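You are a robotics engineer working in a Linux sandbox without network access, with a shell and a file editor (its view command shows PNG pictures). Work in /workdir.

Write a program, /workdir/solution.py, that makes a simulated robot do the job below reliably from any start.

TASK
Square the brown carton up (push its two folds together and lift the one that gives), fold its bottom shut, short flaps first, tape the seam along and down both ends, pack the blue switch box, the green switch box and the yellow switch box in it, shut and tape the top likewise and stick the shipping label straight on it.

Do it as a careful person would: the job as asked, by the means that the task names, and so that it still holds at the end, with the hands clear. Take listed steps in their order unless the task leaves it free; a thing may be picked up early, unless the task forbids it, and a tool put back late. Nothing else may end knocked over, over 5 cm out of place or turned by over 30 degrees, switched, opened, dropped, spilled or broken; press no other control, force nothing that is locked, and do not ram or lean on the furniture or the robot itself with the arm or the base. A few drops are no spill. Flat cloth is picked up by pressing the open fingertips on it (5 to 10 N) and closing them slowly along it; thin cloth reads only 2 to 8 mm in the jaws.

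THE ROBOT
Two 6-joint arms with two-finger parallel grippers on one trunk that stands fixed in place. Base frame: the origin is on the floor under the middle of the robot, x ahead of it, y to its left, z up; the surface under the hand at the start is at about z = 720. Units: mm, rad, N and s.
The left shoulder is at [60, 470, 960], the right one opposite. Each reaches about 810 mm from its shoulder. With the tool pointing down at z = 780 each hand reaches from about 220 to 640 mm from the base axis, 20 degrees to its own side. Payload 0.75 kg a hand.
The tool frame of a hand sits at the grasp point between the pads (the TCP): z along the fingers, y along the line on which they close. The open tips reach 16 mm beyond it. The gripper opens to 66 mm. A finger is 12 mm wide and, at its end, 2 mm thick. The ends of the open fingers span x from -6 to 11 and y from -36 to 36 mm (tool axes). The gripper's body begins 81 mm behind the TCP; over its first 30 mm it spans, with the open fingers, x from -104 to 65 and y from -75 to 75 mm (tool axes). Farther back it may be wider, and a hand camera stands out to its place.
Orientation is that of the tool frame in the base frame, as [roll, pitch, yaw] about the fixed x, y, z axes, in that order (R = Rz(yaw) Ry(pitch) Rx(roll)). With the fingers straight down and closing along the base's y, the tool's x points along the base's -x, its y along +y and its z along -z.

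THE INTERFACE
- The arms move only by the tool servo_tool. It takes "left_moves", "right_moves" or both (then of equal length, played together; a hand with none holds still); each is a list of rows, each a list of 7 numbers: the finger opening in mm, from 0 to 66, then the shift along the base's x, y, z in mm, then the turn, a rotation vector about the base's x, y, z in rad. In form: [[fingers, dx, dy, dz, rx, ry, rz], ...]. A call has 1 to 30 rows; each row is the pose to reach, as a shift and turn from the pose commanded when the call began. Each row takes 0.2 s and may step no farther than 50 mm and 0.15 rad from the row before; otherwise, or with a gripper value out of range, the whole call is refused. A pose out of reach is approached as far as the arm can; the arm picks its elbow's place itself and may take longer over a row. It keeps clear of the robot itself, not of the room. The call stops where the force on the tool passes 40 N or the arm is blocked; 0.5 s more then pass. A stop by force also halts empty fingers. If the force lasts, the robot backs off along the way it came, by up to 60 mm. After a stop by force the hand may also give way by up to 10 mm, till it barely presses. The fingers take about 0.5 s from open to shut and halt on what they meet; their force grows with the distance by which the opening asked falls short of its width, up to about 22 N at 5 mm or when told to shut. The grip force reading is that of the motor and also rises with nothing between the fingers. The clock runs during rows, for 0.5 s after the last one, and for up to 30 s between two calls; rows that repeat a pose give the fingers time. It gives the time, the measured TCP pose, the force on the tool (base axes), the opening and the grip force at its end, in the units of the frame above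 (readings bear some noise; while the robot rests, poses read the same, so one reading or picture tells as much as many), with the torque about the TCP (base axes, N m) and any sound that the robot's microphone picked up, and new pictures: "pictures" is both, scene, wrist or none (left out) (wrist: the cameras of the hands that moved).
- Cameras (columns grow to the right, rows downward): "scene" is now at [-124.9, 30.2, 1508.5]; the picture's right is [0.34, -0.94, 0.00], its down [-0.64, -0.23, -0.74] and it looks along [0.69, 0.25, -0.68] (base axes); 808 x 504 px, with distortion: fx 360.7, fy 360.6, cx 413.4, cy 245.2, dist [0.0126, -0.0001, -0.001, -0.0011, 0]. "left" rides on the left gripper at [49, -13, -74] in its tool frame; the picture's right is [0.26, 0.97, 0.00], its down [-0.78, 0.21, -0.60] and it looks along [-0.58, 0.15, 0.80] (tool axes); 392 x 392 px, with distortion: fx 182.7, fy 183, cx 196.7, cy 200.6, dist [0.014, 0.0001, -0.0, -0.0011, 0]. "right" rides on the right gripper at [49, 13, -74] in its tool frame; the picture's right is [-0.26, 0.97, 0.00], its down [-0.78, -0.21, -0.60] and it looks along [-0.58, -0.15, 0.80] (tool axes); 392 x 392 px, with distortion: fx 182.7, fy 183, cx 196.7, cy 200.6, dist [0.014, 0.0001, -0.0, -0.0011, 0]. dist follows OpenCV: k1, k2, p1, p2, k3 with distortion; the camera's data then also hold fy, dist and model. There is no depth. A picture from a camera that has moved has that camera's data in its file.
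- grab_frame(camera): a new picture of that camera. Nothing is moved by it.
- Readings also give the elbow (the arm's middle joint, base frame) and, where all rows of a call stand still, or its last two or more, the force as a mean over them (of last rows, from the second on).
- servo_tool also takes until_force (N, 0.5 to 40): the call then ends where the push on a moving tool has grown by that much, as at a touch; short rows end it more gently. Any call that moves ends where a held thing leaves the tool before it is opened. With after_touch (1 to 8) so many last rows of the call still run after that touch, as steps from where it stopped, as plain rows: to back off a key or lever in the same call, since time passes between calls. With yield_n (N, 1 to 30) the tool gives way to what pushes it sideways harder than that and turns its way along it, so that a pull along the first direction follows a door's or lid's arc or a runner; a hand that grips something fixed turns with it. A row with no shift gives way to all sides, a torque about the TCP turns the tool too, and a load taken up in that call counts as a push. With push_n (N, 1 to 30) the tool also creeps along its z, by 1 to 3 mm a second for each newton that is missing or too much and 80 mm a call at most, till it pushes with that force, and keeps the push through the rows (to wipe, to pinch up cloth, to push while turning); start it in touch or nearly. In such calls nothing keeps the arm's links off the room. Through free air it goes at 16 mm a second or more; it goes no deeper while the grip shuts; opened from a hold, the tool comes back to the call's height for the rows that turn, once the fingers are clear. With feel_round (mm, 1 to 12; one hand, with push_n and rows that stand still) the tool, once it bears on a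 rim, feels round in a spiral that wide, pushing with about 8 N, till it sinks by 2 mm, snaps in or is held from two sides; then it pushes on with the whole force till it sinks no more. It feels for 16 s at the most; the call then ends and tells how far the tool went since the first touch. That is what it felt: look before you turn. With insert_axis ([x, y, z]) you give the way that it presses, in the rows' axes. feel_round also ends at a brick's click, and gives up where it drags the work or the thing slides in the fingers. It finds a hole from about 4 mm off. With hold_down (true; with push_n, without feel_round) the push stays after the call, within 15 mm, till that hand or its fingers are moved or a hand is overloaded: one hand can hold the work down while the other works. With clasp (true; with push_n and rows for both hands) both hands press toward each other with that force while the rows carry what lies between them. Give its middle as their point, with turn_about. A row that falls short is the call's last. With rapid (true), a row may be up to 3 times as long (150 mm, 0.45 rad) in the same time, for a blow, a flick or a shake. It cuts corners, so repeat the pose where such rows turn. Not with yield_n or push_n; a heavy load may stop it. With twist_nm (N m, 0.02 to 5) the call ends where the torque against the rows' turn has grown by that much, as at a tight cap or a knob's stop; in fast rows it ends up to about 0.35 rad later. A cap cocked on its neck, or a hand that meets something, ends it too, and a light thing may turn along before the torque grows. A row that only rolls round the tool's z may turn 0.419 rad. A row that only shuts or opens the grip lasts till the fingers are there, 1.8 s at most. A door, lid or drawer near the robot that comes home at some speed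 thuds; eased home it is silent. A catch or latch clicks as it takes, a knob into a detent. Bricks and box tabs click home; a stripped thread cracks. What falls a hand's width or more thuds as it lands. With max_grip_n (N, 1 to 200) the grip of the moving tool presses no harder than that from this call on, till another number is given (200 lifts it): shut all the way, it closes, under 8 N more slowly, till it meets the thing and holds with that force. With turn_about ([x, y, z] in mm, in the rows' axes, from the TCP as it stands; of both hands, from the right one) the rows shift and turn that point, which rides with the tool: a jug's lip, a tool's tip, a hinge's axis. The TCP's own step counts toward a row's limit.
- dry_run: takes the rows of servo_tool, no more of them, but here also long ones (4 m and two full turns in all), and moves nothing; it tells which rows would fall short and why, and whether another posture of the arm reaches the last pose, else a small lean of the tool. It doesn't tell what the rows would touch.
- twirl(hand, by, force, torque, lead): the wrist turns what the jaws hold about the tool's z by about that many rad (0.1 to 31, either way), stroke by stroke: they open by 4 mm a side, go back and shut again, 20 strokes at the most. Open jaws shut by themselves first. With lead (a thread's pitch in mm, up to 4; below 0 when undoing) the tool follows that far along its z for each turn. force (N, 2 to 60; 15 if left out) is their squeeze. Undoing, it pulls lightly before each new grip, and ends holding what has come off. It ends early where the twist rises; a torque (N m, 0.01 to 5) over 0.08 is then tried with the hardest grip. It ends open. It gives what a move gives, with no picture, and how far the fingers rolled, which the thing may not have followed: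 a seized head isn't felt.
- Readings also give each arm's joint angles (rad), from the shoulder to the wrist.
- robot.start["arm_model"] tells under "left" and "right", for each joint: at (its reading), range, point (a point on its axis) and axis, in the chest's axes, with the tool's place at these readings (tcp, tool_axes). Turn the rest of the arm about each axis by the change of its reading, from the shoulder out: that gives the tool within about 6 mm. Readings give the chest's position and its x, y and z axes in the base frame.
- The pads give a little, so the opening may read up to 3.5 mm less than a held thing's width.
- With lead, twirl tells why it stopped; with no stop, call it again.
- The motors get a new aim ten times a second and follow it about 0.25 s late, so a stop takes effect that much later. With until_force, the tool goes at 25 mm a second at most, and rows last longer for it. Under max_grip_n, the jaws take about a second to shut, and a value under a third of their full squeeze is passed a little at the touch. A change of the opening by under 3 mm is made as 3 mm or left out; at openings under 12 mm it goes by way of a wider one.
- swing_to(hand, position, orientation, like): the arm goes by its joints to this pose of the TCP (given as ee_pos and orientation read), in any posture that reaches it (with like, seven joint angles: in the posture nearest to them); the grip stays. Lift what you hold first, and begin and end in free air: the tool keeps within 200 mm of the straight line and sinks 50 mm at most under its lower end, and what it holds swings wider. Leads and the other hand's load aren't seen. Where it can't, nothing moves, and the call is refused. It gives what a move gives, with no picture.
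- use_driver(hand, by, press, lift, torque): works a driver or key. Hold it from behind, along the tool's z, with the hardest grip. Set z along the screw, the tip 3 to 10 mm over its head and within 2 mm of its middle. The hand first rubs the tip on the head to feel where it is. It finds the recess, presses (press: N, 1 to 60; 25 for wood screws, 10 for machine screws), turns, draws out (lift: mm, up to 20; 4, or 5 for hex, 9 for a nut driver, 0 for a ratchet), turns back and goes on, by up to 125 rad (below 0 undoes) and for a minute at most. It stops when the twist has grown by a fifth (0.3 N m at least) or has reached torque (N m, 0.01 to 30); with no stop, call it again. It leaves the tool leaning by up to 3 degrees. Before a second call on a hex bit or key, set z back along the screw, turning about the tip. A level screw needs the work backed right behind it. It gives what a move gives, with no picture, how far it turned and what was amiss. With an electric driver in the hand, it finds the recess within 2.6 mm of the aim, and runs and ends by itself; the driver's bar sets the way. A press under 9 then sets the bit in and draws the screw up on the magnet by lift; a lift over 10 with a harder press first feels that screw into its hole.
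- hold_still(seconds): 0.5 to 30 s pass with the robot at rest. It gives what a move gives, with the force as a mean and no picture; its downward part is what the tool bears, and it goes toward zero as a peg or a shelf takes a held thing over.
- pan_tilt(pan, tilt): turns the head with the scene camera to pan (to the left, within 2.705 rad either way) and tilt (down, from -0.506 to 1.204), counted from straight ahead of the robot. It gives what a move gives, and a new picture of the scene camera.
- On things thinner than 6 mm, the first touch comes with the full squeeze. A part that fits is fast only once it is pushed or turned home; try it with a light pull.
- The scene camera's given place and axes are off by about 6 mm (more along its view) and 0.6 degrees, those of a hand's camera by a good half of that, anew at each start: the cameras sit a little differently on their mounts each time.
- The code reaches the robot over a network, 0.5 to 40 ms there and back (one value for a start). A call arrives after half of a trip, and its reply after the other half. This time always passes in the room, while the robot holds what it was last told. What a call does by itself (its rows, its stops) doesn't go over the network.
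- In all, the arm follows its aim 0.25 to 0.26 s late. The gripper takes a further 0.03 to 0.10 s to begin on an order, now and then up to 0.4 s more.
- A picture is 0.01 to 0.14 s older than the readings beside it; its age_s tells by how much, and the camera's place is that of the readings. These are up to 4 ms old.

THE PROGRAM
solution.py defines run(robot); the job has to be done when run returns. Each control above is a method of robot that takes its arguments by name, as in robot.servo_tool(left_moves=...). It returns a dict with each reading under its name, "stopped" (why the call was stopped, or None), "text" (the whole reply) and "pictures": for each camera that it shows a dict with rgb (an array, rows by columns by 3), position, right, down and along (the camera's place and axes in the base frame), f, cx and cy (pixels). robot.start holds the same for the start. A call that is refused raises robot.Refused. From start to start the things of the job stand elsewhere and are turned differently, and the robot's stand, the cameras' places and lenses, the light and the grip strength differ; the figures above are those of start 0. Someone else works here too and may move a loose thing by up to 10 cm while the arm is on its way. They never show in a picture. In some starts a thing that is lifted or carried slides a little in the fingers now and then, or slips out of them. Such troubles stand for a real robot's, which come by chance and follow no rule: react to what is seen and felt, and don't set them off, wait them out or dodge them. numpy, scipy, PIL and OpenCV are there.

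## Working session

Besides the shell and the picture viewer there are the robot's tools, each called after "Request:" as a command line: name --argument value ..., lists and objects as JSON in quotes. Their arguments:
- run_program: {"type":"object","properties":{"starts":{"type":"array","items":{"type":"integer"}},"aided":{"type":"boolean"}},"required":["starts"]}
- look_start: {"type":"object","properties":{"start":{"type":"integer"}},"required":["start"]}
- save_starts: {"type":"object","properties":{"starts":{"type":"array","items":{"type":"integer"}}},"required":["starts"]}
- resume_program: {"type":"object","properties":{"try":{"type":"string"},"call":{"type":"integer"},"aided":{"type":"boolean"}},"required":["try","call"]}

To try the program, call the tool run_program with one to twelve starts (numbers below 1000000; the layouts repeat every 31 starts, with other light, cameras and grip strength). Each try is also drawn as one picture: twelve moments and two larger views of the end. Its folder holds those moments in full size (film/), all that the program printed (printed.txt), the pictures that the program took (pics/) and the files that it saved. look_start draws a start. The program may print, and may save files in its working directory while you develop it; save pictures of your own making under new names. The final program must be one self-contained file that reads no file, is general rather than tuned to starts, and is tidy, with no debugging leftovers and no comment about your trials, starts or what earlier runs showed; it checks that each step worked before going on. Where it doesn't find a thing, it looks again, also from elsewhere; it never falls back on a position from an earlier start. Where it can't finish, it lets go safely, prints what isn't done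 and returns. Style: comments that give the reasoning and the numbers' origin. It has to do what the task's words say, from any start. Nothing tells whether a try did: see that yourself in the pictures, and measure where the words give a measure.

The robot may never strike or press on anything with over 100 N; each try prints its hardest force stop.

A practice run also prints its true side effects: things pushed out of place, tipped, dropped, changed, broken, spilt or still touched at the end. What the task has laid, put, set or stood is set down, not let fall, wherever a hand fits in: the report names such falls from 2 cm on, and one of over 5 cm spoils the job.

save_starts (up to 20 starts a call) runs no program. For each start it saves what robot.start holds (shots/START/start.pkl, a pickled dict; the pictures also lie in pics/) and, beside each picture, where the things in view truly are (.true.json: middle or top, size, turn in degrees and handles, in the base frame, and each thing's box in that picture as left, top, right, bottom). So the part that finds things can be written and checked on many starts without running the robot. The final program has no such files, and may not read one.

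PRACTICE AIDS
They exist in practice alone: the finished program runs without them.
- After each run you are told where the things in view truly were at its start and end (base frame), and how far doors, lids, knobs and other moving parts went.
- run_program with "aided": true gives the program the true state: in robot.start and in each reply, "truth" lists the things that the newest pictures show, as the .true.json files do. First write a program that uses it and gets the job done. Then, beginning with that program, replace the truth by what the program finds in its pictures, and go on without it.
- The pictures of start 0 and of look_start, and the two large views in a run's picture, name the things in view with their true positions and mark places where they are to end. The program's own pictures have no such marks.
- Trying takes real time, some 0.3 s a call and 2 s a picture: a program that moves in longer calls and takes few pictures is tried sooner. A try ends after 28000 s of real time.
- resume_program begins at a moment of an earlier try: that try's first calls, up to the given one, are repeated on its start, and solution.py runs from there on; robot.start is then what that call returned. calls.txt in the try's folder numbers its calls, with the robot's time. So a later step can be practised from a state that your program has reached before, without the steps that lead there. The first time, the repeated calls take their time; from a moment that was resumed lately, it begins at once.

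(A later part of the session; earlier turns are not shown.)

Request:
run_program --starts '[200,201,202,203,204,205,206,207,208,209,210,211]'

```text
start 200: the program ran to its end; ended at 998 s after 529 calls; force stops 0; side effects: none; picture: runs/110_start200/film.png
truly, at the start (base frame, mm): brown carton middle [348.0, -133.0, 722.0], turned -99.0 degrees; blue switch box middle [314.0, 74.0, 743.0], turned -4.0 degrees; brown carton inside top [304.0, -126.0, 803.0], turned -99.0 degrees; green switch box middle [379.0, 151.0, 743.0], turned -1.0 degrees; yellow switch box middle [394.0, 234.0, 743.0], turned -165.0 degrees; shipping label middle [534.0, 88.0, 795.0], turned -92.0 degrees; brown carton left top flap middle [439.0, -117.0, 728.0], turned to 0.0 degrees (shut 90.0, open 0.0); brown carton left wall middle [353.0, -104.0, 728.0], turned to 2.0 degrees (shut 90.0, open 0.0); brown carton front top flap middle [439.0, -147.0, 722.0], turned to 0.0 degrees (shut 90.0, open 0.0); brown carton left bottom flap middle [267.0, -90.0, 728.0], turned to 0.0 degrees (shut 90.0, open 0.0); brown carton front bottom flap middle [258.0, -119.0, 722.0], turned to 0.0 degrees (shut 90.0, open 0.0); brown carton back top flap middle [414.0, -305.0, 731.0], turned to 0.0 degrees (shut 90.0, open 0.0); brown carton back wall middle [324.0, -291.0, 731.0], turned to 178.0 degrees (shut 90.0, open 0.0); brown carton back bottom flap middle [234.0, -277.0, 731.0], turned to 0.0 degrees (shut 90.0, open 0.0); label feeder middle [560.0, 87.0, 757.0], turned -92.0 degrees; leaflet middle [761.0, -120.0, 853.0], turned -93.0 degrees
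truly, at the end (base frame, mm): brown carton middle [486.0, -160.0, 772.0], turned -66.0 degrees; shipping label middle [376.0, -212.0, 825.0], turned -156.0 degrees; red tape gun middle [505.0, -515.0, 749.0], turned 19.0 degrees; brown carton right top flap middle [441.0, -257.0, 819.0], turned to 90.0 degrees (shut 90.0, open 0.0); brown carton right wall middle [456.0, -294.0, 772.0], turned to 91.3 degrees (shut 90.0, open 0.0); brown carton back top flap middle [372.0, -207.0, 823.0], turned to 90.3 degrees (shut 90.0, open 0.0)
truly, parts that move: brown carton left top flap turns from 90 (shut) to 0 (open) degrees: 0 at the start, 0 to 102.5 on the way, 90 at the end; brown carton left wall turns from 90 (shut) to 0 (open) degrees: 2 at the start, 2 to 135 on the way, 91.3 at the end; brown carton front top flap turns from 90 (shut) to 0 (open) degrees: 0 at the start, -21.1 to 90.3 on the way, 90.2 at the end; brown carton left bottom flap turns from 90 (shut) to 0 (open) degrees: 0 at the start, 0 to 103.3 on the way, 89.7 at the end; brown carton front bottom flap turns from 90 (shut) to 0 (open) degrees: 0 at the start, -1.5 to 90.3 on the way, 90 at the end; brown carton back top flap turns from 90 (shut) to 0 (open) degrees: 0 at the start, -2.4 to 90.3 on the way, 90.3 at the end; brown carton back wall turns from 90 (shut) to 0 (open) degrees: 178 at the start, 45 to 178 on the way, 88.7 at the end; brown carton back bottom flap turns from 90 (shut) to 0 (open) degrees: 0 at the start, -23.7 to 90.3 on the way, 90 at the end

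start 201: the program ran to its end; ended at 986 s after 518 calls; force stops 0; side effects: none; picture: runs/110_start201/film.png
truly, at the start (base frame, mm): brown carton middle [378.0, -100.0, 722.0], turned -90.0 degrees; blue switch box middle [373.0, 65.0, 743.0], turned 2.0 degrees; brown carton inside top [333.0, -100.0, 803.0], turned -90.0 degrees; green switch box middle [379.0, 151.0, 743.0], turned -1.0 degrees; yellow switch box middle [373.0, 237.0, 743.0], turned 1.0 degrees; shipping label middle [533.0, 150.0, 795.0], turned -90.0 degrees; brown carton left wall middle [378.0, -70.0, 728.0], turned to 2.0 degrees (shut 90.0, open 0.0); brown carton left bottom flap middle [291.0, -70.0, 728.0], turned to 0.0 degrees (shut 90.0, open 0.0); brown carton front bottom flap middle [287.0, -100.0, 722.0], turned to 0.0 degrees (shut 90.0, open 0.0); brown carton left top flap middle [465.0, -70.0, 728.0], turned to 0.0 degrees (shut 90.0, open 0.0); brown carton front top flap middle [469.0, -100.0, 722.0], turned to 0.0 degrees (shut 90.0, open 0.0); brown carton back wall middle [378.0, -260.0, 731.0], turned to 178.0 degrees (shut 90.0, open 0.0); brown carton back bottom flap middle [287.0, -260.0, 731.0], turned to 0.0 degrees (shut 90.0, open 0.0); label feeder middle [559.0, 150.0, 757.0], turned -90.0 degrees; brown carton back top flap middle [469.0, -260.0, 731.0], turned to 0.0 degrees (shut 90.0, open 0.0)
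truly, at the end (base frame, mm): brown carton middle [478.0, -157.0, 772.0], turned -68.0 degrees; shipping label middle [365.0, -206.0, 825.0], turned -160.0 degrees; red tape gun middle [417.0, -487.0, 749.0], turned 11.0 degrees; brown carton right top flap middle [429.0, -252.0, 819.0], turned to 90.0 degrees (shut 90.0, open 0.0); brown carton right wall middle [443.0, -290.0, 772.0], turned to 91.3 degrees (shut 90.0, open 0.0); brown carton back top flap middle [363.0, -199.0, 823.0], turned to 90.3 degrees (shut 90.0, open 0.0)
truly, parts that move: brown carton left wall turns from 90 (shut) to 0 (open) degrees: 2 at the start, 2 to 135 on the way, 91.3 at the end; brown carton left bottom flap turns from 90 (shut) to 0 (open) degrees: 0 at the start, 0 to 103 on the way, 89.7 at the end; brown carton front bottom flap turns from 90 (shut) to 0 (open) degrees: 0 at the start, -1.6 to 90.3 on the way, 90 at the end; brown carton left top flap turns from 90 (shut) to 0 (open) degrees: 0 at the start, 0 to 104.7 on the way, 90 at the end; brown carton front top flap turns from 90 (shut) to 0 (open) degrees: 0 at the start, -15.4 to 90.3 on the way, 90.2 at the end; brown carton back wall turns from 90 (shut) to 0 (open) degrees: 178 at the start, 45 to 178 on the way, 88.7 at the end; brown carton back bottom flap turns from 90 (shut) to 0 (open) degrees: 0 at the start, -22 to 90.3 on the way, 90 at the end; brown carton back top flap turns from 90 (shut) to 0 (open) degrees: 0 at the start, -1.9 to 90.3 on the way, 90.3 at the end

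start 202: the program ran to its end; ended at 1230 s after 614 calls; force stops 0; side effects: none; picture: runs/110_start202/film.png
truly, at the start (base frame, mm): brown carton middle [481.0, -187.0, 722.0], turned -79.0 degrees; blue switch box middle [487.0, 11.0, 743.0], turned 1.0 degrees; brown carton inside top [437.0, -196.0, 803.0], turned -79.0 degrees; green switch box middle [350.0, 60.0, 743.0], turned -18.0 degrees; yellow switch box middle [526.0, 195.0, 743.0], turned -178.0 degrees; shipping label middle [622.0, 81.0, 795.0], turned -119.0 degrees; brown carton left bottom flap middle [389.0, -175.0, 728.0], turned to 0.0 degrees (shut 90.0, open 0.0); label feeder middle [645.0, 69.0, 757.0], turned -119.0 degrees; brown carton front bottom flap middle [391.0, -205.0, 722.0], turned to 0.0 degrees (shut 90.0, open 0.0); brown carton left wall middle [475.0, -158.0, 728.0], turned to 2.0 degrees (shut 90.0, open 0.0); brown carton back bottom flap middle [422.0, -362.0, 731.0], turned to 0.0 degrees (shut 90.0, open 0.0); brown carton left top flap middle [561.0, -141.0, 728.0], turned to 0.0 degrees (shut 90.0, open 0.0); brown carton back wall middle [512.0, -344.0, 731.0], turned to 178.0 degrees (shut 90.0, open 0.0); brown carton front top flap middle [571.0, -170.0, 722.0], turned to 0.0 degrees (shut 90.0, open 0.0)
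truly, at the end (base frame, mm): brown carton middle [489.0, -166.0, 772.0], turned -67.0 degrees; shipping label middle [376.0, -213.0, 825.0], turned -158.0 degrees; brown carton right top flap middle [441.0, -261.0, 819.0], turned to 90.0 degrees (shut 90.0, open 0.0); red tape gun middle [546.0, -572.0, 749.0], turned 32.0 degrees; brown carton right wall middle [456.0, -299.0, 772.0], turned to 91.1 degrees (shut 90.0, open 0.0); brown carton back top flap middle [374.0, -211.0, 823.0], turned to 90.3 degrees (shut 90.0, open 0.0)
truly, parts that move: brown carton left bottom flap turns from 90 (shut) to 0 (open) degrees: 0 at the start, 0 to 103 on the way, 89.7 at the end; brown carton front bottom flap turns from 90 (shut) to 0 (open) degrees: 0 at the start, -1.5 to 90.3 on the way, 90 at the end; brown carton left wall turns from 90 (shut) to 0 (open) degrees: 2 at the start, 2 to 135 on the way, 91.1 at the end; brown carton back bottom flap turns from 90 (shut) to 0 (open) degrees: 0 at the start, -23.6 to 90.3 on the way, 90 at the end; brown carton left top flap turns from 90 (shut) to 0 (open) degrees: 0 at the start, 0 to 102.4 on the way, 90 at the end; brown carton back wall turns from 90 (shut) to 0 (open) degrees: 178 at the start, 45 to 178 on the way, 88.9 at the end; brown carton front top flap turns from 90 (shut) to 0 (open) degrees: 0 at the start, -18 to 90.3 on the way, 90.2 at the end; brown carton back top flap turns from 90 (shut) to 0 (open) degrees: 0 at the start, -1.2 to 90.3 on the way, 90.3 at the end

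start 203: the program ran to its end; ended at 1407 s after 730 calls; force stops 0; side effects: none; picture: runs/110_start203/film.png
truly, at the start (base frame, mm): brown carton middle [378.0, -150.0, 722.0], turned -90.0 degrees; blue switch box middle [373.0, 15.0, 743.0], turned 2.0 degrees; brown carton inside top [333.0, -150.0, 803.0], turned -90.0 degrees; green switch box middle [517.0, 201.0, 743.0], turned -1.0 degrees; yellow switch box middle [350.0, 122.0, 743.0], turned -140.0 degrees; shipping label middle [533.0, 100.0, 795.0], turned -90.0 degrees; brown carton left wall middle [378.0, -120.0, 728.0], turned to 2.0 degrees (shut 90.0, open 0.0); brown carton back wall middle [378.0, -310.0, 731.0], turned to 178.0 degrees (shut 90.0, open 0.0); brown carton front top flap middle [469.0, -150.0, 722.0], turned to 0.0 degrees (shut 90.0, open 0.0); brown carton left top flap middle [465.0, -120.0, 728.0], turned to 0.0 degrees (shut 90.0, open 0.0); brown carton back top flap middle [469.0, -310.0, 731.0], turned to 0.0 degrees (shut 90.0, open 0.0); brown carton front bottom flap middle [287.0, -150.0, 722.0], turned to 0.0 degrees (shut 90.0, open 0.0); brown carton left bottom flap middle [291.0, -120.0, 728.0], turned to 0.0 degrees (shut 90.0, open 0.0); brown carton back bottom flap middle [287.0, -310.0, 731.0], turned to 0.0 degrees (shut 90.0, open 0.0); label feeder middle [559.0, 100.0, 757.0], turned -90.0 degrees; red tape gun middle [412.0, -538.0, 749.0], turned 6.0 degrees
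truly, at the end (base frame, mm): brown carton middle [495.0, -176.0, 772.0], turned -69.0 degrees; blue switch box middle [369.0, 83.0, 743.0], turned 2.0 degrees; green switch box middle [517.0, 201.0, 743.0], turned -1.0 degrees; yellow switch box middle [349.0, 152.0, 743.0], turned -157.0 degrees; shipping label middle [533.0, 100.0, 795.0], turned -90.0 degrees; red tape gun middle [412.0, -539.0, 749.0], turned 8.0 degrees; brown carton right top flap middle [458.0, -308.0, 860.0], turned to -0.0 degrees (shut 90.0, open 0.0); brown carton back top flap middle [342.0, -231.0, 864.0], turned to 1.0 degrees (shut 90.0, open 0.0); brown carton right wall middle [458.0, -308.0, 772.0], turned to 91.1 degrees (shut 90.0, open 0.0)
truly, parts that move: brown carton left wall turns from 90 (shut) to 0 (open) degrees: 2 at the start, 2 to 135 on the way, 91.1 at the end; brown carton back wall turns from 90 (shut) to 0 (open) degrees: 178 at the start, 45 to 178 on the way, 88.9 at the end; brown carton front top flap turns from 90 (shut) to 0 (open) degrees: 0 at the start, -23.3 to 2.4 on the way, -6.1 at the end; brown carton left top flap turns from 90 (shut) to 0 (open) degrees: 0 at the start, 0 to 0 on the way, 0 at the end; brown carton back top flap turns from 90 (shut) to 0 (open) degrees: 0 at the start, 0 to 3.7 on the way, 1 at the end; brown carton front bottom flap turns from 90 (shut) to 0 (open) degrees: 0 at the start, -1.2 to 90.3 on the way, 90.1 at the end; brown carton left bottom flap turns from 90 (shut) to 0 (open) degrees: 0 at the start, 0 to 100.3 on the way, 89.8 at the end; brown carton back bottom flap turns from 90 (shut) to 0 (open) degrees: 0 at the start, -25.9 to 90.3 on the way, 90.1 at the end
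Stopped, because the left hand cannot reach its work.  Not done: packing the boxes, folding the top shut, taping the top, sticking the label on.

start 204: the program ran to its end; ended at 971 s after 514 calls; force stops 0; side effects: none; picture: runs/110_start204/film.png
truly, at the start (base frame, mm): brown carton middle [453.0, -180.0, 722.0], turned -79.0 degrees; blue switch box middle [298.0, 106.0, 743.0], turned -93.0 degrees; brown carton inside top [409.0, -189.0, 803.0], turned -79.0 degrees; green switch box middle [500.0, 54.0, 743.0], turned 150.0 degrees; yellow switch box middle [406.0, 181.0, 743.0], turned 14.0 degrees; shipping label middle [631.0, 65.0, 795.0], turned -78.0 degrees; brown carton left bottom flap middle [361.0, -168.0, 728.0], turned to 0.0 degrees (shut 90.0, open 0.0); brown carton front bottom flap middle [363.0, -198.0, 722.0], turned to 0.0 degrees (shut 90.0, open 0.0); brown carton left wall middle [447.0, -151.0, 728.0], turned to 2.0 degrees (shut 90.0, open 0.0); brown carton left top flap middle [532.0, -134.0, 728.0], turned to 0.0 degrees (shut 90.0, open 0.0); brown carton back bottom flap middle [395.0, -355.0, 731.0], turned to 0.0 degrees (shut 90.0, open 0.0); brown carton front top flap middle [542.0, -162.0, 722.0], turned to 0.0 degrees (shut 90.0, open 0.0); brown carton back wall middle [484.0, -337.0, 731.0], turned to 178.0 degrees (shut 90.0, open 0.0); brown carton back top flap middle [574.0, -319.0, 731.0], turned to 0.0 degrees (shut 90.0, open 0.0); label feeder middle [656.0, 71.0, 757.0], turned -78.0 degrees
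truly, at the end (base frame, mm): shipping label middle [445.0, -157.0, 825.0], turned -154.0 degrees; red tape gun middle [544.0, -561.0, 749.0], turned 36.0 degrees; brown carton right top flap middle [438.0, -238.0, 819.0], turned to 90.0 degrees (shut 90.0, open 0.0); brown carton right wall middle [454.0, -275.0, 772.0], turned to 91.0 degrees (shut 90.0, open 0.0)
truly, parts that move: brown carton left bottom flap turns from 90 (shut) to 0 (open) degrees: 0 at the start, 0 to 106.7 on the way, 89.7 at the end; brown carton front bottom flap turns from 90 (shut) to 0 (open) degrees: 0 at the start, -2.4 to 90.3 on the way, 90 at the end; brown carton left wall turns from 90 (shut) to 0 (open) degrees: 2 at the start, 2 to 135 on the way, 91 at the end; brown carton left top flap turns from 90 (shut) to 0 (open) degrees: 0 at the start, 0 to 106.2 on the way, 90 at the end; brown carton back bottom flap turns from 90 (shut) to 0 (open) degrees: 0 at the start, -24.2 to 90.3 on the way, 90 at the end; brown carton front top flap turns from 90 (shut) to 0 (open) degrees: 0 at the start, -22.9 to 90.3 on the way, 90.3 at the end; brown carton back wall turns from 90 (shut) to 0 (open) degrees: 178 at the start, 45 to 178 on the way, 89 at the end; brown carton back top flap turns from 90 (shut) to 0 (open) degrees: 0 at the start, -2.9 to 90.3 on the way, 90.1 at the end

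start 205: the program ran to its end; ended at 1091 s after 562 calls; force stops 0; side effects: none; picture: runs/110_start205/film.png
truly, at the start (base frame, mm): brown carton middle [418.0, -219.0, 722.0], turned -100.0 degrees; blue switch box middle [342.0, -35.0, 743.0], turned 3.0 degrees; brown carton inside top [374.0, -211.0, 803.0], turned -100.0 degrees; green switch box middle [335.0, 62.0, 743.0], turned -1.0 degrees; yellow switch box middle [402.0, 139.0, 743.0], turned 8.0 degrees; shipping label middle [522.0, 21.0, 795.0], turned -92.0 degrees; brown carton left bottom flap middle [337.0, -175.0, 728.0], turned to 0.0 degrees (shut 90.0, open 0.0); brown carton left wall middle [423.0, -189.0, 728.0], turned to 2.0 degrees (shut 90.0, open 0.0); brown carton front bottom flap middle [328.0, -204.0, 722.0], turned to 0.0 degrees (shut 90.0, open 0.0); label feeder middle [548.0, 20.0, 757.0], turned -92.0 degrees; brown carton left top flap middle [509.0, -204.0, 728.0], turned to 0.0 degrees (shut 90.0, open 0.0); brown carton front top flap middle [508.0, -234.0, 722.0], turned to 0.0 degrees (shut 90.0, open 0.0); brown carton back bottom flap middle [301.0, -361.0, 731.0], turned to 0.0 degrees (shut 90.0, open 0.0); brown carton back wall middle [391.0, -377.0, 731.0], turned to 178.0 degrees (shut 90.0, open 0.0); brown carton back top flap middle [481.0, -392.0, 731.0], turned to 0.0 degrees (shut 90.0, open 0.0)
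truly, at the end (base frame, mm): shipping label middle [446.0, -193.0, 825.0], turned -157.0 degrees; brown carton right top flap middle [439.0, -272.0, 819.0], turned to 90.0 degrees (shut 90.0, open 0.0); red tape gun middle [528.0, -615.0, 749.0], turned 4.0 degrees; brown carton right wall middle [455.0, -310.0, 772.0], turned to 91.3 degrees (shut 90.0, open 0.0); brown carton back top flap middle [369.0, -225.0, 823.0], turned to 90.1 degrees (shut 90.0, open 0.0); brown carton back wall middle [332.0, -242.0, 772.0], turned to 88.7 degrees (shut 90.0, open 0.0)
truly, parts that move: brown carton left bottom flap turns from 90 (shut) to 0 (open) degrees: 0 at the start, 0 to 104.5 on the way, 89.7 at the end; brown carton left wall turns from 90 (shut) to 0 (open) degrees: 2 at the start, 2 to 135 on the way, 91.3 at the end; brown carton front bottom flap turns from 90 (shut) to 0 (open) degrees: 0 at the start, -0.8 to 90.3 on the way, 90 at the end; brown carton left top flap turns from 90 (shut) to 0 (open) degrees: 0 at the start, 0 to 102.1 on the way, 90 at the end; brown carton front top flap turns from 90 (shut) to 0 (open) degrees: 0 at the start, -22.7 to 90.3 on the way, 90.2 at the end; brown carton back bottom flap turns from 90 (shut) to 0 (open) degrees: 0 at the start, -23.7 to 90.3 on the way, 90 at the end; brown carton back wall turns from 90 (shut) to 0 (open) degrees: 178 at the start, 45 to 178 on the way, 88.7 at the end; brown carton back top flap turns from 90 (shut) to 0 (open) degrees: 0 at the start, -1.2 to 90.3 on the way, 90.1 at the end

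start 206: the program ran to its end; ended at 1106 s after 588 calls; force stops 0; side effects: none; picture: runs/110_start206/film.png
truly, at the start (base frame, mm): brown carton middle [422.0, -75.0, 722.0], turned -88.0 degrees; blue switch box middle [418.0, 128.0, 743.0], turned 167.0 degrees; brown carton inside top [377.0, -77.0, 803.0], turned -88.0 degrees; green switch box middle [504.0, 242.0, 743.0], turned 90.0 degrees; yellow switch box middle [330.0, 297.0, 743.0], turned 4.0 degrees; shipping label middle [665.0, 124.0, 795.0], turned -85.0 degrees; brown carton left bottom flap middle [333.0, -49.0, 728.0], turned to 0.0 degrees (shut 90.0, open 0.0); brown carton front bottom flap middle [331.0, -79.0, 722.0], turned to 0.0 degrees (shut 90.0, open 0.0); brown carton left wall middle [421.0, -45.0, 728.0], turned to 2.0 degrees (shut 90.0, open 0.0); brown carton left top flap middle [508.0, -42.0, 728.0], turned to 0.0 degrees (shut 90.0, open 0.0); brown carton back bottom flap middle [337.0, -239.0, 731.0], turned to 0.0 degrees (shut 90.0, open 0.0); brown carton front top flap middle [513.0, -72.0, 722.0], turned to 0.0 degrees (shut 90.0, open 0.0); brown carton back wall middle [428.0, -235.0, 731.0], turned to 178.0 degrees (shut 90.0, open 0.0); brown carton back top flap middle [519.0, -232.0, 731.0], turned to 0.0 degrees (shut 90.0, open 0.0); label feeder middle [691.0, 126.0, 757.0], turned -85.0 degrees; red tape gun middle [466.0, -419.0, 749.0], turned 19.0 degrees
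truly, at the end (base frame, mm): brown carton middle [494.0, -163.0, 772.0], turned -66.0 degrees; shipping label middle [453.0, -178.0, 825.0], turned -154.0 degrees; red tape gun middle [468.0, -422.0, 749.0], turned 19.0 degrees; brown carton right top flap middle [449.0, -259.0, 819.0], turned to 89.9 degrees (shut 90.0, open 0.0); brown carton right wall middle [465.0, -297.0, 772.0], turned to 91.3 degrees (shut 90.0, open 0.0); brown carton back top flap middle [381.0, -210.0, 823.0], turned to 90.1 degrees (shut 90.0, open 0.0)
truly, parts that move: brown carton left bottom flap turns from 90 (shut) to 0 (open) degrees: 0 at the start, 0 to 103.1 on the way, 89.7 at the end; brown carton front bottom flap turns from 90 (shut) to 0 (open) degrees: 0 at the start, -1.1 to 90.3 on the way, 90 at the end; brown carton left wall turns from 90 (shut) to 0 (open) degrees: 2 at the start, 2 to 135 on the way, 91.3 at the end; brown carton left top flap turns from 90 (shut) to 0 (open) degrees: 0 at the start, 0 to 98.2 on the way, 89.9 at the end; brown carton back bottom flap turns from 90 (shut) to 0 (open) degrees: 0 at the start, -24.9 to 90.3 on the way, 90 at the end; brown carton front top flap turns from 90 (shut) to 0 (open) degrees: 0 at the start, -21.6 to 90.3 on the way, 90.2 at the end; brown carton back wall turns from 90 (shut) to 0 (open) degrees: 178 at the start, 45 to 178 on the way, 88.7 at the end; brown carton back top flap turns from 90 (shut) to 0 (open) degrees: 0 at the start, -0.9 to 90.3 on the way, 90.1 at the end

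start 207: the program ran to its end; ended at 1050 s after 546 calls; force stops 0; side effects: none; picture: runs/110_start207/film.png
truly, at the start (base frame, mm): brown carton middle [388.0, -129.0, 722.0], turned -88.0 degrees; blue switch box middle [443.0, 74.0, 743.0], turned 1.0 degrees; brown carton inside top [344.0, -131.0, 803.0], turned -88.0 degrees; green switch box middle [421.0, 199.0, 743.0], turned 106.0 degrees; yellow switch box middle [329.0, 232.0, 743.0], turned 87.0 degrees; shipping label middle [582.0, 114.0, 795.0], turned -118.0 degrees; brown carton left wall middle [387.0, -99.0, 728.0], turned to 2.0 degrees (shut 90.0, open 0.0); brown carton left top flap middle [474.0, -95.0, 728.0], turned to 0.0 degrees (shut 90.0, open 0.0); brown carton left bottom flap middle [300.0, -102.0, 728.0], turned to 0.0 degrees (shut 90.0, open 0.0); brown carton front top flap middle [479.0, -125.0, 722.0], turned to 0.0 degrees (shut 90.0, open 0.0); brown carton front bottom flap middle [297.0, -133.0, 722.0], turned to 0.0 degrees (shut 90.0, open 0.0); brown carton back wall middle [395.0, -289.0, 731.0], turned to 178.0 degrees (shut 90.0, open 0.0); brown carton back top flap middle [486.0, -285.0, 731.0], turned to 0.0 degrees (shut 90.0, open 0.0); brown carton back bottom flap middle [304.0, -292.0, 731.0], turned to 0.0 degrees (shut 90.0, open 0.0); label feeder middle [605.0, 101.0, 757.0], turned -118.0 degrees; red tape gun middle [539.0, -451.0, 749.0], turned 19.0 degrees
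truly, at the end (base frame, mm): brown carton middle [480.0, -153.0, 772.0], turned -67.0 degrees; shipping label middle [372.0, -202.0, 825.0], turned -157.0 degrees; brown carton right top flap middle [433.0, -248.0, 819.0], turned to 90.0 degrees (shut 90.0, open 0.0); brown carton right wall middle [448.0, -286.0, 772.0], turned to 91.4 degrees (shut 90.0, open 0.0); red tape gun middle [544.0, -446.0, 749.0], turned 27.0 degrees
truly, parts that move: brown carton left wall turns from 90 (shut) to 0 (open) degrees: 2 at the start, 2 to 135 on the way, 91.4 at the end; brown carton left top flap turns from 90 (shut) to 0 (open) degrees: 0 at the start, 0 to 103.5 on the way, 90 at the end; brown carton left bottom flap turns from 90 (shut) to 0 (open) degrees: 0 at the start, 0 to 102 on the way, 89.7 at the end; brown carton front top flap turns from 90 (shut) to 0 (open) degrees: 0 at the start, -14.8 to 90.3 on the way, 90.2 at the end; brown carton front bottom flap turns from 90 (shut) to 0 (open) degrees: 0 at the start, -0.6 to 90.3 on the way, 90 at the end; brown carton back wall turns from 90 (shut) to 0 (open) degrees: 178 at the start, 45 to 178 on the way, 88.6 at the end; brown carton back top flap turns from 90 (shut) to 0 (open) degrees: 0 at the start, -1 to 90.3 on the way, 90.3 at the end; brown carton back bottom flap turns from 90 (shut) to 0 (open) degrees: 0 at the start, -21.7 to 90.3 on the way, 90 at the end

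start 208: the program ran to its end; ended at 1159 s after 604 calls; force stops 3, the hardest at 42 N; side effects: none; picture: runs/110_start208/film.png
truly, at the start (base frame, mm): brown carton middle [483.0, 10.0, 722.0], turned -99.0 degrees; blue switch box middle [287.0, 55.0, 743.0], turned -92.0 degrees; brown carton inside top [439.0, 17.0, 803.0], turned -99.0 degrees; green switch box middle [397.0, 218.0, 743.0], turned -6.0 degrees; yellow switch box middle [416.0, 320.0, 743.0], turned 11.0 degrees; shipping label middle [562.0, 293.0, 795.0], turned -105.0 degrees; label feeder middle [587.0, 287.0, 757.0], turned -105.0 degrees; brown carton back bottom flap middle [369.0, -134.0, 731.0], turned to 0.0 degrees (shut 90.0, open 0.0); brown carton front bottom flap middle [393.0, 24.0, 722.0], turned to 0.0 degrees (shut 90.0, open 0.0); brown carton left bottom flap middle [402.0, 53.0, 728.0], turned to 0.0 degrees (shut 90.0, open 0.0); brown carton back wall middle [459.0, -148.0, 731.0], turned to 178.0 degrees (shut 90.0, open 0.0); brown carton left wall middle [488.0, 40.0, 728.0], turned to 2.0 degrees (shut 90.0, open 0.0); brown carton back top flap middle [549.0, -162.0, 731.0], turned to 0.0 degrees (shut 90.0, open 0.0); brown carton left top flap middle [574.0, 27.0, 728.0], turned to 0.0 degrees (shut 90.0, open 0.0); brown carton front top flap middle [574.0, -4.0, 722.0], turned to 0.0 degrees (shut 90.0, open 0.0)
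truly, at the end (base frame, mm): brown carton middle [493.0, -172.0, 772.0], turned -67.0 degrees; shipping label middle [383.0, -222.0, 825.0], turned -157.0 degrees; red tape gun middle [452.0, -454.0, 749.0], turned 17.0 degrees; brown carton right top flap middle [446.0, -268.0, 819.0], turned to 90.0 degrees (shut 90.0, open 0.0); brown carton right wall middle [461.0, -305.0, 772.0], turned to 91.4 degrees (shut 90.0, open 0.0); brown carton back top flap middle [378.0, -217.0, 823.0], turned to 90.3 degrees (shut 90.0, open 0.0)
truly, parts that move: brown carton back bottom flap turns from 90 (shut) to 0 (open) degrees: 0 at the start, -24.5 to 90.3 on the way, 90 at the end; brown carton front bottom flap turns from 90 (shut) to 0 (open) degrees: 0 at the start, -1.1 to 90.3 on the way, 90 at the end; brown carton left bottom flap turns from 90 (shut) to 0 (open) degrees: 0 at the start, 0 to 104.4 on the way, 89.7 at the end; brown carton back wall turns from 90 (shut) to 0 (open) degrees: 178 at the start, 45 to 178 on the way, 88.6 at the end; brown carton left wall turns from 90 (shut) to 0 (open) degrees: 2 at the start, 2 to 135 on the way, 91.4 at the end; brown carton back top flap turns from 90 (shut) to 0 (open) degrees: 0 at the start, -1 to 90.3 on the way, 90.3 at the end; brown carton left top flap turns from 90 (shut) to 0 (open) degrees: 0 at the start, 0 to 104.5 on the way, 90 at the end; brown carton front top flap turns from 90 (shut) to 0 (open) degrees: 0 at the start, -23.4 to 90.3 on the way, 90.2 at the end

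start 209: the program ran to its end; ended at 1117 s after 580 calls; force stops 0; side effects: none; picture: runs/110_start209/film.png
truly, at the start (base frame, mm): brown carton middle [375.0, -161.0, 722.0], turned 0.0 degrees; blue switch box middle [352.0, 13.0, 743.0], turned -3.0 degrees; brown carton inside top [375.0, -206.0, 803.0], turned 0.0 degrees; green switch box middle [360.0, 105.0, 743.0], turned 4.0 degrees; yellow switch box middle [329.0, 194.0, 743.0], turned 9.0 degrees; shipping label middle [508.0, 75.0, 795.0], turned -98.0 degrees; brown carton left wall middle [345.0, -161.0, 728.0], turned to 2.0 degrees (shut 90.0, open 0.0); brown carton left bottom flap middle [345.0, -248.0, 728.0], turned to 0.0 degrees (shut 90.0, open 0.0); brown carton front bottom flap middle [375.0, -252.0, 722.0], turned to 0.0 degrees (shut 90.0, open 0.0); brown carton left top flap middle [344.0, -74.0, 728.0], turned to 0.0 degrees (shut 90.0, open 0.0); brown carton front top flap middle [374.0, -70.0, 722.0], turned to 0.0 degrees (shut 90.0, open 0.0); label feeder middle [534.0, 71.0, 757.0], turned -98.0 degrees; brown carton back wall middle [535.0, -161.0, 731.0], turned to 178.0 degrees (shut 90.0, open 0.0); brown carton back bottom flap middle [535.0, -252.0, 731.0], turned to 0.0 degrees (shut 90.0, open 0.0); brown carton back top flap middle [534.0, -69.0, 731.0], turned to 0.0 degrees (shut 90.0, open 0.0); red tape gun middle [476.0, -450.0, 749.0], turned -2.0 degrees
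truly, at the end (base frame, mm): brown carton middle [478.0, -147.0, 772.0], turned -66.0 degrees; shipping label middle [369.0, -198.0, 825.0], turned -156.0 degrees; red tape gun middle [484.0, -444.0, 749.0], turned 9.0 degrees; brown carton right top flap middle [433.0, -243.0, 819.0], turned to 90.0 degrees (shut 90.0, open 0.0); brown carton right wall middle [448.0, -281.0, 772.0], turned to 91.2 degrees (shut 90.0, open 0.0)
truly, parts that move: brown carton left wall turns from 90 (shut) to 0 (open) degrees: 2 at the start, 2 to 135 on the way, 91.2 at the end; brown carton left bottom flap turns from 90 (shut) to 0 (open) degrees: 0 at the start, 0 to 104.2 on the way, 89.7 at the end; brown carton front bottom flap turns from 90 (shut) to 0 (open) degrees: 0 at the start, -1.2 to 90.3 on the way, 90 at the end; brown carton left top flap turns from 90 (shut) to 0 (open) degrees: 0 at the start, 0 to 103.6 on the way, 90 at the end; brown carton front top flap turns from 90 (shut) to 0 (open) degrees: 0 at the start, -20.6 to 90.3 on the way, 90.2 at the end; brown carton back wall turns from 90 (shut) to 0 (open) degrees: 178 at the start, 45 to 178 on the way, 88.8 at the end; brown carton back bottom flap turns from 90 (shut) to 0 (open) degrees: 0 at the start, -24.4 to 90.3 on the way, 90 at the end; brown carton back top flap turns from 90 (shut) to 0 (open) degrees: 0 at the start, -2 to 90.3 on the way, 90.3 at the end

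start 210: the program ran to its end; ended at 1132 s after 578 calls; force stops 0; side effects: none; picture: runs/110_start210/film.png
truly, at the start (base frame, mm): brown carton middle [378.0, -200.0, 722.0], turned -90.0 degrees; blue switch box middle [373.0, -35.0, 743.0], turned 2.0 degrees; brown carton inside top [333.0, -200.0, 803.0], turned -90.0 degrees; green switch box middle [379.0, 51.0, 743.0], turned -1.0 degrees; yellow switch box middle [340.0, 120.0, 743.0], turned 2.0 degrees; shipping label middle [533.0, 50.0, 795.0], turned -90.0 degrees; brown carton left wall middle [378.0, -170.0, 728.0], turned to 2.0 degrees (shut 90.0, open 0.0); brown carton left bottom flap middle [291.0, -170.0, 728.0], turned to 0.0 degrees (shut 90.0, open 0.0); brown carton front bottom flap middle [287.0, -200.0, 722.0], turned to 0.0 degrees (shut 90.0, open 0.0); brown carton back wall middle [378.0, -360.0, 731.0], turned to 178.0 degrees (shut 90.0, open 0.0); brown carton back bottom flap middle [287.0, -360.0, 731.0], turned to 0.0 degrees (shut 90.0, open 0.0); brown carton left top flap middle [466.0, -170.0, 728.0], turned to 0.0 degrees (shut 90.0, open 0.0); brown carton front top flap middle [469.0, -200.0, 722.0], turned to 0.0 degrees (shut 90.0, open 0.0); label feeder middle [559.0, 50.0, 757.0], turned -90.0 degrees; brown carton back top flap middle [469.0, -360.0, 731.0], turned to 0.0 degrees (shut 90.0, open 0.0)
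truly, at the end (base frame, mm): brown carton middle [480.0, -172.0, 772.0], turned -65.0 degrees; shipping label middle [371.0, -223.0, 825.0], turned -158.0 degrees; red tape gun middle [418.0, -586.0, 749.0], turned 9.0 degrees; brown carton right top flap middle [435.0, -269.0, 819.0], turned to 90.0 degrees (shut 90.0, open 0.0); brown carton right wall middle [451.0, -306.0, 772.0], turned to 91.2 degrees (shut 90.0, open 0.0); brown carton back top flap middle [367.0, -220.0, 823.0], turned to 90.3 degrees (shut 90.0, open 0.0)
truly, parts that move: brown carton left wall turns from 90 (shut) to 0 (open) degrees: 2 at the start, 2 to 135 on the way, 91.2 at the end; brown carton left bottom flap turns from 90 (shut) to 0 (open) degrees: 0 at the start, 0 to 103.8 on the way, 89.7 at the end; brown carton front bottom flap turns from 90 (shut) to 0 (open) degrees: 0 at the start, -1.3 to 90.3 on the way, 90 at the end; brown carton back wall turns from 90 (shut) to 0 (open) degrees: 178 at the start, 45 to 178 on the way, 88.8 at the end; brown carton back bottom flap turns from 90 (shut) to 0 (open) degrees: 0 at the start, -22.1 to 90.3 on the way, 90 at the end; brown carton left top flap turns from 90 (shut) to 0 (open) degrees: 0 at the start, 0 to 101.9 on the way, 90 at the end; brown carton front top flap turns from 90 (shut) to 0 (open) degrees: 0 at the start, -13.6 to 90.3 on the way, 90.2 at the end; brown carton back top flap turns from 90 (shut) to 0 (open) degrees: 0 at the start, -1.4 to 90.3 on the way, 90.3 at the end

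start 211: the program ran to its end; ended at 1114 s after 582 calls; force stops 0; side effects: none; picture: runs/110_start211/film.png
truly, at the start (base frame, mm): brown carton middle [468.0, -86.0, 722.0], turned -75.0 degrees; blue switch box middle [409.0, 110.0, 743.0], turned -174.0 degrees; brown carton inside top [425.0, -97.0, 803.0], turned -75.0 degrees; green switch box middle [377.0, 215.0, 743.0], turned 3.0 degrees; yellow switch box middle [419.0, 296.0, 743.0], turned -177.0 degrees; shipping label middle [654.0, 110.0, 795.0], turned -79.0 degrees; brown carton left bottom flap middle [376.0, -79.0, 728.0], turned to 0.0 degrees (shut 90.0, open 0.0); brown carton front bottom flap middle [380.0, -109.0, 722.0], turned to 0.0 degrees (shut 90.0, open 0.0); brown carton left wall middle [460.0, -57.0, 728.0], turned to 2.0 degrees (shut 90.0, open 0.0); brown carton back bottom flap middle [422.0, -264.0, 731.0], turned to 0.0 degrees (shut 90.0, open 0.0); brown carton left top flap middle [545.0, -34.0, 728.0], turned to 0.0 degrees (shut 90.0, open 0.0); brown carton front top flap middle [556.0, -62.0, 722.0], turned to 0.0 degrees (shut 90.0, open 0.0); brown carton back wall middle [510.0, -240.0, 731.0], turned to 178.0 degrees (shut 90.0, open 0.0); label feeder middle [680.0, 115.0, 757.0], turned -79.0 degrees; brown carton back top flap middle [598.0, -216.0, 731.0], turned to 0.0 degrees (shut 90.0, open 0.0)
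truly, at the end (base frame, mm): brown carton middle [488.0, -154.0, 772.0], turned -66.0 degrees; shipping label middle [454.0, -173.0, 825.0], turned -156.0 degrees; brown carton right top flap middle [442.0, -250.0, 819.0], turned to 89.9 degrees (shut 90.0, open 0.0); brown carton right wall middle [458.0, -288.0, 772.0], turned to 91.2 degrees (shut 90.0, open 0.0); brown carton back top flap middle [374.0, -200.0, 823.0], turned to 90.0 degrees (shut 90.0, open 0.0); red tape gun middle [566.0, -444.0, 749.0], turned -10.0 degrees
truly, parts that move: brown carton left bottom flap turns from 90 (shut) to 0 (open) degrees: 0 at the start, 0 to 103.5 on the way, 89.7 at the end; brown carton front bottom flap turns from 90 (shut) to 0 (open) degrees: 0 at the start, -2.1 to 90.3 on the way, 90 at the end; brown carton left wall turns from 90 (shut) to 0 (open) degrees: 2 at the start, 2 to 135 on the way, 91.2 at the end; brown carton back bottom flap turns from 90 (shut) to 0 (open) degrees: 0 at the start, -24.3 to 90.3 on the way, 90 at the end; brown carton left top flap turns from 90 (shut) to 0 (open) degrees: 0 at the start, 0 to 98.7 on the way, 89.9 at the end; brown carton front top flap turns from 90 (shut) to 0 (open) degrees: 0 at the start, -22 to 90.3 on the way, 90.2 at the end; brown carton back wall turns from 90 (shut) to 0 (open) degrees: 178 at the start, 45 to 178 on the way, 88.8 at the end; brown carton back top flap turns from 90 (shut) to 0 (open) degrees: 0 at the start, -1.7 to 90.3 on the way, 90 at the end
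```

```bash
cd /workdir; grep -n "STEP\|TROUBLE\|GAVE\|shift\|drag" runs/110_start203/log.txt | cut -c1-170 | head -40; for d in runs/110_*; do echo "$d: $(grep -c TROUBLE $d/log.txt) troubles; $(grep -h '  tape ' $d/log.txt | tr -d '[]' | awk '{m=999; for(i=3;i<=NF;i++) if($i<m)m=$i; printf "%s ",m}') $(grep -h 'inside' $d/log.txt | grep -v '#' | tail -3 | awk '{printf "%s ", $2}') $(tail -1 $d/log.txt)"; done
```

```text
1:== STEP 0 finding the things call 0
6:== STEP 1 squaring the carton up call 44
9:   shift blue [367.3  14.9   1.1] ('right', array([ 600. , -360. ,   71.5]))
16:   TROUBLE the right hand has lost what it held
101:== STEP 2 standing it bottom up call 129
113:== STEP 3 folding the bottom shut call 141
144:== STEP 4 taping the bottom call 176
240:== STEP 5 turning the carton over call 245
271:== STEP 6 packing the boxes call 277
276:   TROUBLE the left hand cannot reach its work
279:   TROUBLE the left hand cannot reach its work
282:   TROUBLE the left hand cannot reach its work
285:   TROUBLE the left hand cannot reach its work
288:   TROUBLE the left hand cannot reach its work
291:   TROUBLE the left hand cannot reach its work
294:   TROUBLE the left hand cannot reach its work
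297:   TROUBLE the left hand cannot reach its work
300:   TROUBLE the left hand cannot reach its work
303:   TROUBLE the left hand cannot reach its work
306:   TROUBLE the left hand cannot reach its work
309:   TROUBLE the left hand cannot reach its work
312:   TROUBLE the left hand cannot reach its work
315:   TROUBLE the left hand cannot reach its work
318:   TROUBLE the left hand cannot reach its work
321:   TROUBLE the left hand cannot reach its work
324:   TROUBLE the left hand cannot reach its work
327:   TROUBLE the left hand cannot reach its work
330:   TROUBLE the left hand cannot reach its work
333:   TROUBLE the left hand cannot reach its work
336:   TROUBLE the left hand cannot reach its work
339:   TROUBLE the left hand cannot reach its work
342:   TROUBLE the left hand cannot reach its work
345:   TROUBLE the left hand cannot reach its work
348:   TROUBLE the left hand cannot reach its work
351:   TROUBLE the left hand cannot reach its work
354:   TROUBLE the left hand cannot reach its work
357:   TROUBLE the left hand cannot reach its work
360:   TROUBLE the left hand cannot reach its work
363:   TROUBLE the left hand cannot reach its work
364:GAVE UP the left hand cannot reach its work
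runs/110_start200: 1 troubles; 44 52 69 43 67 59  blue green yellow  calls 529 sim 998 real 2023 cpu 158
runs/110_start201: 0 troubles; 44 65 63 43 65 62  blue green yellow  calls 518 sim 986 real 2049 cpu 156
runs/110_start202: 0 troubles; 37 61 78 34 60 68  blue green yellow  calls 614 sim 1230 real 2403 cpu 209
runs/110_start203: 31 troubles; 39 66 72   calls 730 sim 1407 real 2553 cpu 334
runs/110_start204: 0 troubles; 46 37 80 45 39 72  blue green yellow  calls 514 sim 971 real 1961 cpu 154
runs/110_start205: 0 troubles; 33 63 70 36 53 70  blue green yellow  calls 562 sim 1091 real 2159 cpu 174
runs/110_start206: 1 troubles; 28 59 86 32 67 82  blue green yellow  calls 588 sim 1106 real 2264 cpu 184
runs/110_start207: 0 troubles; 31 53 83 32 57 69  blue green yellow  calls 546 sim 1050 real 2105 cpu 170
runs/110_start208: 3 troubles; 49 61 81 47 71 71  blue green yellow  calls 604 sim 1159 real 2291 cpu 169
runs/110_start209: 0 troubles; 43 65 85 45 50 56  blue green yellow  calls 580 sim 1117 real 2235 cpu 185
runs/110_start210: 0 troubles; 37 65 58 38 62 62  blue green yellow  calls 578 sim 1132 real 2223 cpu 183
runs/110_start211: 2 troubles; 37 57 77 39 54 63  blue green yellow  calls 582 sim 1114 real 2281 cpu 189
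```

```bash
cd /workdir && grep -h "TROUBLE\|stopped in" runs/110_start20[0124-9]/log.txt runs/110_start21*/log.txt | cut -c1-150; grep -n "TROUBLE" -B12 runs/110_start208/log.txt | grep -v " T#" | cut -c1-160 | head -60; ls runs/110_start200/film | tail -5
```

```text
   !277 stopped in row 6 (left hand): the held thing left the tool; the commanded pose is now the measured one
   TROUBLE the left hand has lost what it held
   !409 stopped in row 1 (right hand): the held thing left the tool; the commanded pose is now the measured one
   TROUBLE the right hand has lost what it held
#289 move_carton.go L 354 -49 786 e 0 0 0 a0 F 1 -2 -1 w0 | R 467 -296 814 e 0 0 0 a0 F -3 1 1 w0 |  stopped in row 2 (right hand): the force on the t
   TROUBLE a hand was stopped (stopped in row 2 (right hand): the force on the tool passed its limit at 41 N (the readings are from after the stop); t
#312 move_carton.go L 355 -51 788 e 0 0 0 a0 F 1 -2 -1 w0 | R 470 -298 813 e 0 0 0 a0 F -1 0 0 w0 |  stopped in row 2 (right hand): the force on the t
   TROUBLE a hand was stopped (stopped in row 2 (right hand): the force on the tool passed its limit at 42 N (the readings are from after the stop); t
#335 move_carton.go L 354 -48 789 e 0 0 0 a0 F 0 -1 0 w0 | R 470 -297 814 e 0 0 0 a0 F 0 -1 -0 w0 |  stopped in row 2 (right hand): the force on the t
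   TROUBLE a hand was stopped (stopped in row 2 (right hand): the force on the tool passed its limit at 42 N (the readings are from after the stop); t
   !379 stopped in row 1 (right hand): the held thing left the tool; the commanded pose is now the measured one
   TROUBLE the right hand has lost what it held
   !460 stopped in row 6 (right hand): the held thing left the tool; the commanded pose is now the measured one
   TROUBLE the right hand has lost what it held
258-#276 next.make_room R 438 -183 762 e -1 1 1 a0 F 1 1 2 w0 |  
259-#277 next.make_room R 427 -149 762 e 4 -5 1 a1 F -3 -4 3 w65 |  
260-#278 next.make_room R 428 -160 931 e -1 0 -0 a0 F 0 -1 -2 w66 |  
261-   gun? [ 488. -404.   18.] 0.76
262-     found upright [ 402.3 -164.6  -67.2] corner 90 flaps [ 0. 10. -5. -0.] share 0.78
263-#283 e_carton.begin L 339 -23 817 e -3 -0 -0 a0 F -1 -0 2 w0 |  
264-   tight 285 begin.travel r furn 53 arms 307 things -5
265-#286 e_carton.begin R 460 -306 818 e -2 0 -0 a0 F -1 -0 1 w0 |  
266-   tight 288 move_carton.go r furn 26 arms 253 things -22
267-#288 move_carton.go L 353 -46 787 e -0 1 -0 a1 F -0 3 3 w0 | R 469 -297 814 e 16 -15 26 a6 F -2 -10 37 w0 |  
268-   tight 289 move_carton.go r furn 26 arms 225 things -20
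269-#289 move_carton.go L 354 -49 786 e 0 0 0 a0 F 1 -2 -1 w0 | R 467 -296 814 e 0 0 0 a0 F -3 1 1 w0 |  stopped in row 2 (right hand): the force on the tool pa
270:   TROUBLE a hand was stopped (stopped in row 2 (right hand): the force on the tool passed its limit at 41 N (the readings are from after the stop); the com
--
275-#295 ithdraw.let_go L 355 -48 787 e 0 1 1 a0 F 0 1 -2 w14 |  
276-#296 epeat.withdraw L 356 -52 843 e 2 -3 12 a2 F 1 -2 -4 w14 |  
277-#297 epeat.withdraw L 356 -52 888 e 2 -3 12 a2 F 2 -2 -4 w14 |  
278-#298 epeat.withdraw L 357 -51 948 e 2 -2 12 a2 F 1 -2 -3 w14 |  
279-   gun? [ 488. -404.   18.] 0.76
280-     found upright [ 402.3 -164.5  -67.3] corner 90 flaps [ 0. 10. -5. -0.] share 0.78
281-#306 e_carton.begin L 340 -24 815 e -3 -1 -2 a0 F -0 -0 0 w0 |  
282-#309 e_carton.begin R 462 -306 817 e 0 0 -1 a0 F -3 2 2 w0 |  
283-   tight 311 move_carton.go r furn 26 arms 253 things -20
284-#311 move_carton.go L 353 -47 786 e -0 -0 -2 a0 F -2 2 2 w0 | R 469 -298 814 e 17 -16 26 a6 F -2 -10 37 w0 |  
285-   tight 312 move_carton.go r furn 26 arms 225 things -20
286-#312 move_carton.go L 355 -51 788 e 0 0 0 a0 F 1 -2 -1 w0 | R 470 -298 813 e 0 0 0 a0 F -1 0 0 w0 |  stopped in row 2 (right hand): the force on the tool pa
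287:   TROUBLE a hand was stopped (stopped in row 2 (right hand): the force on the tool passed its limit at 42 N (the readings are from after the stop); the com
--
292-#318 ithdraw.let_go L 355 -50 788 e -0 1 0 a0 F 1 -1 -3 w14 |  
293-#319 epeat.withdraw L 356 -53 842 e 1 -1 9 a1 F 0 -3 -4 w14 |  
294-#320 epeat.withdraw L 358 -52 887 e 3 -0 9 a1 F 2 -4 -3 w14 |  
295-#321 epeat.withdraw L 357 -52 946 e 2 -0 8 a1 F 2 -3 -3 w14 |  
296-   gun? [ 488. -404.   18.] 0.76
297-     found upright [ 402.3 -164.5  -67.3] corner 90 flaps [ 0. 11. -5. -0.] share 0.79
298-#329 e_carton.begin L 340 -23 815 e -3 0 -3 a1 F -0 0 1 w0 |  
299-#332 e_carton.begin R 461 -306 818 e -0 0 0 a0 F -3 1 2 w0 |  
300-   tight 334 move_carton.go r furn 26 arms 253 things -21
301-#334 move_carton.go L 353 -46 788 e -0 1 -0 a0 F -2 3 2 w0 | R 468 -298 814 e 16 -16 26 a6 F -2 -11 39 w0 |  
302-   tight 335 move_carton.go r furn 26 arms 225 things -20
303-#335 move_carton.go L 354 -48 789 e 0 0 0 a0 F 0 -1 0 w0 | R 470 -297 814 e 0 0 0 a0 F 0 -1 -0 w0 |  stopped in row 2 (right hand): the force on the tool pa
304:   TROUBLE a hand was stopped (stopped in row 2 (right hand): the force on the tool passed its limit at 42 N (the readings are from after the stop); the com
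07_742s.png
08_814s.png
09_917s.png
10_940s.png
11_998s.png
```

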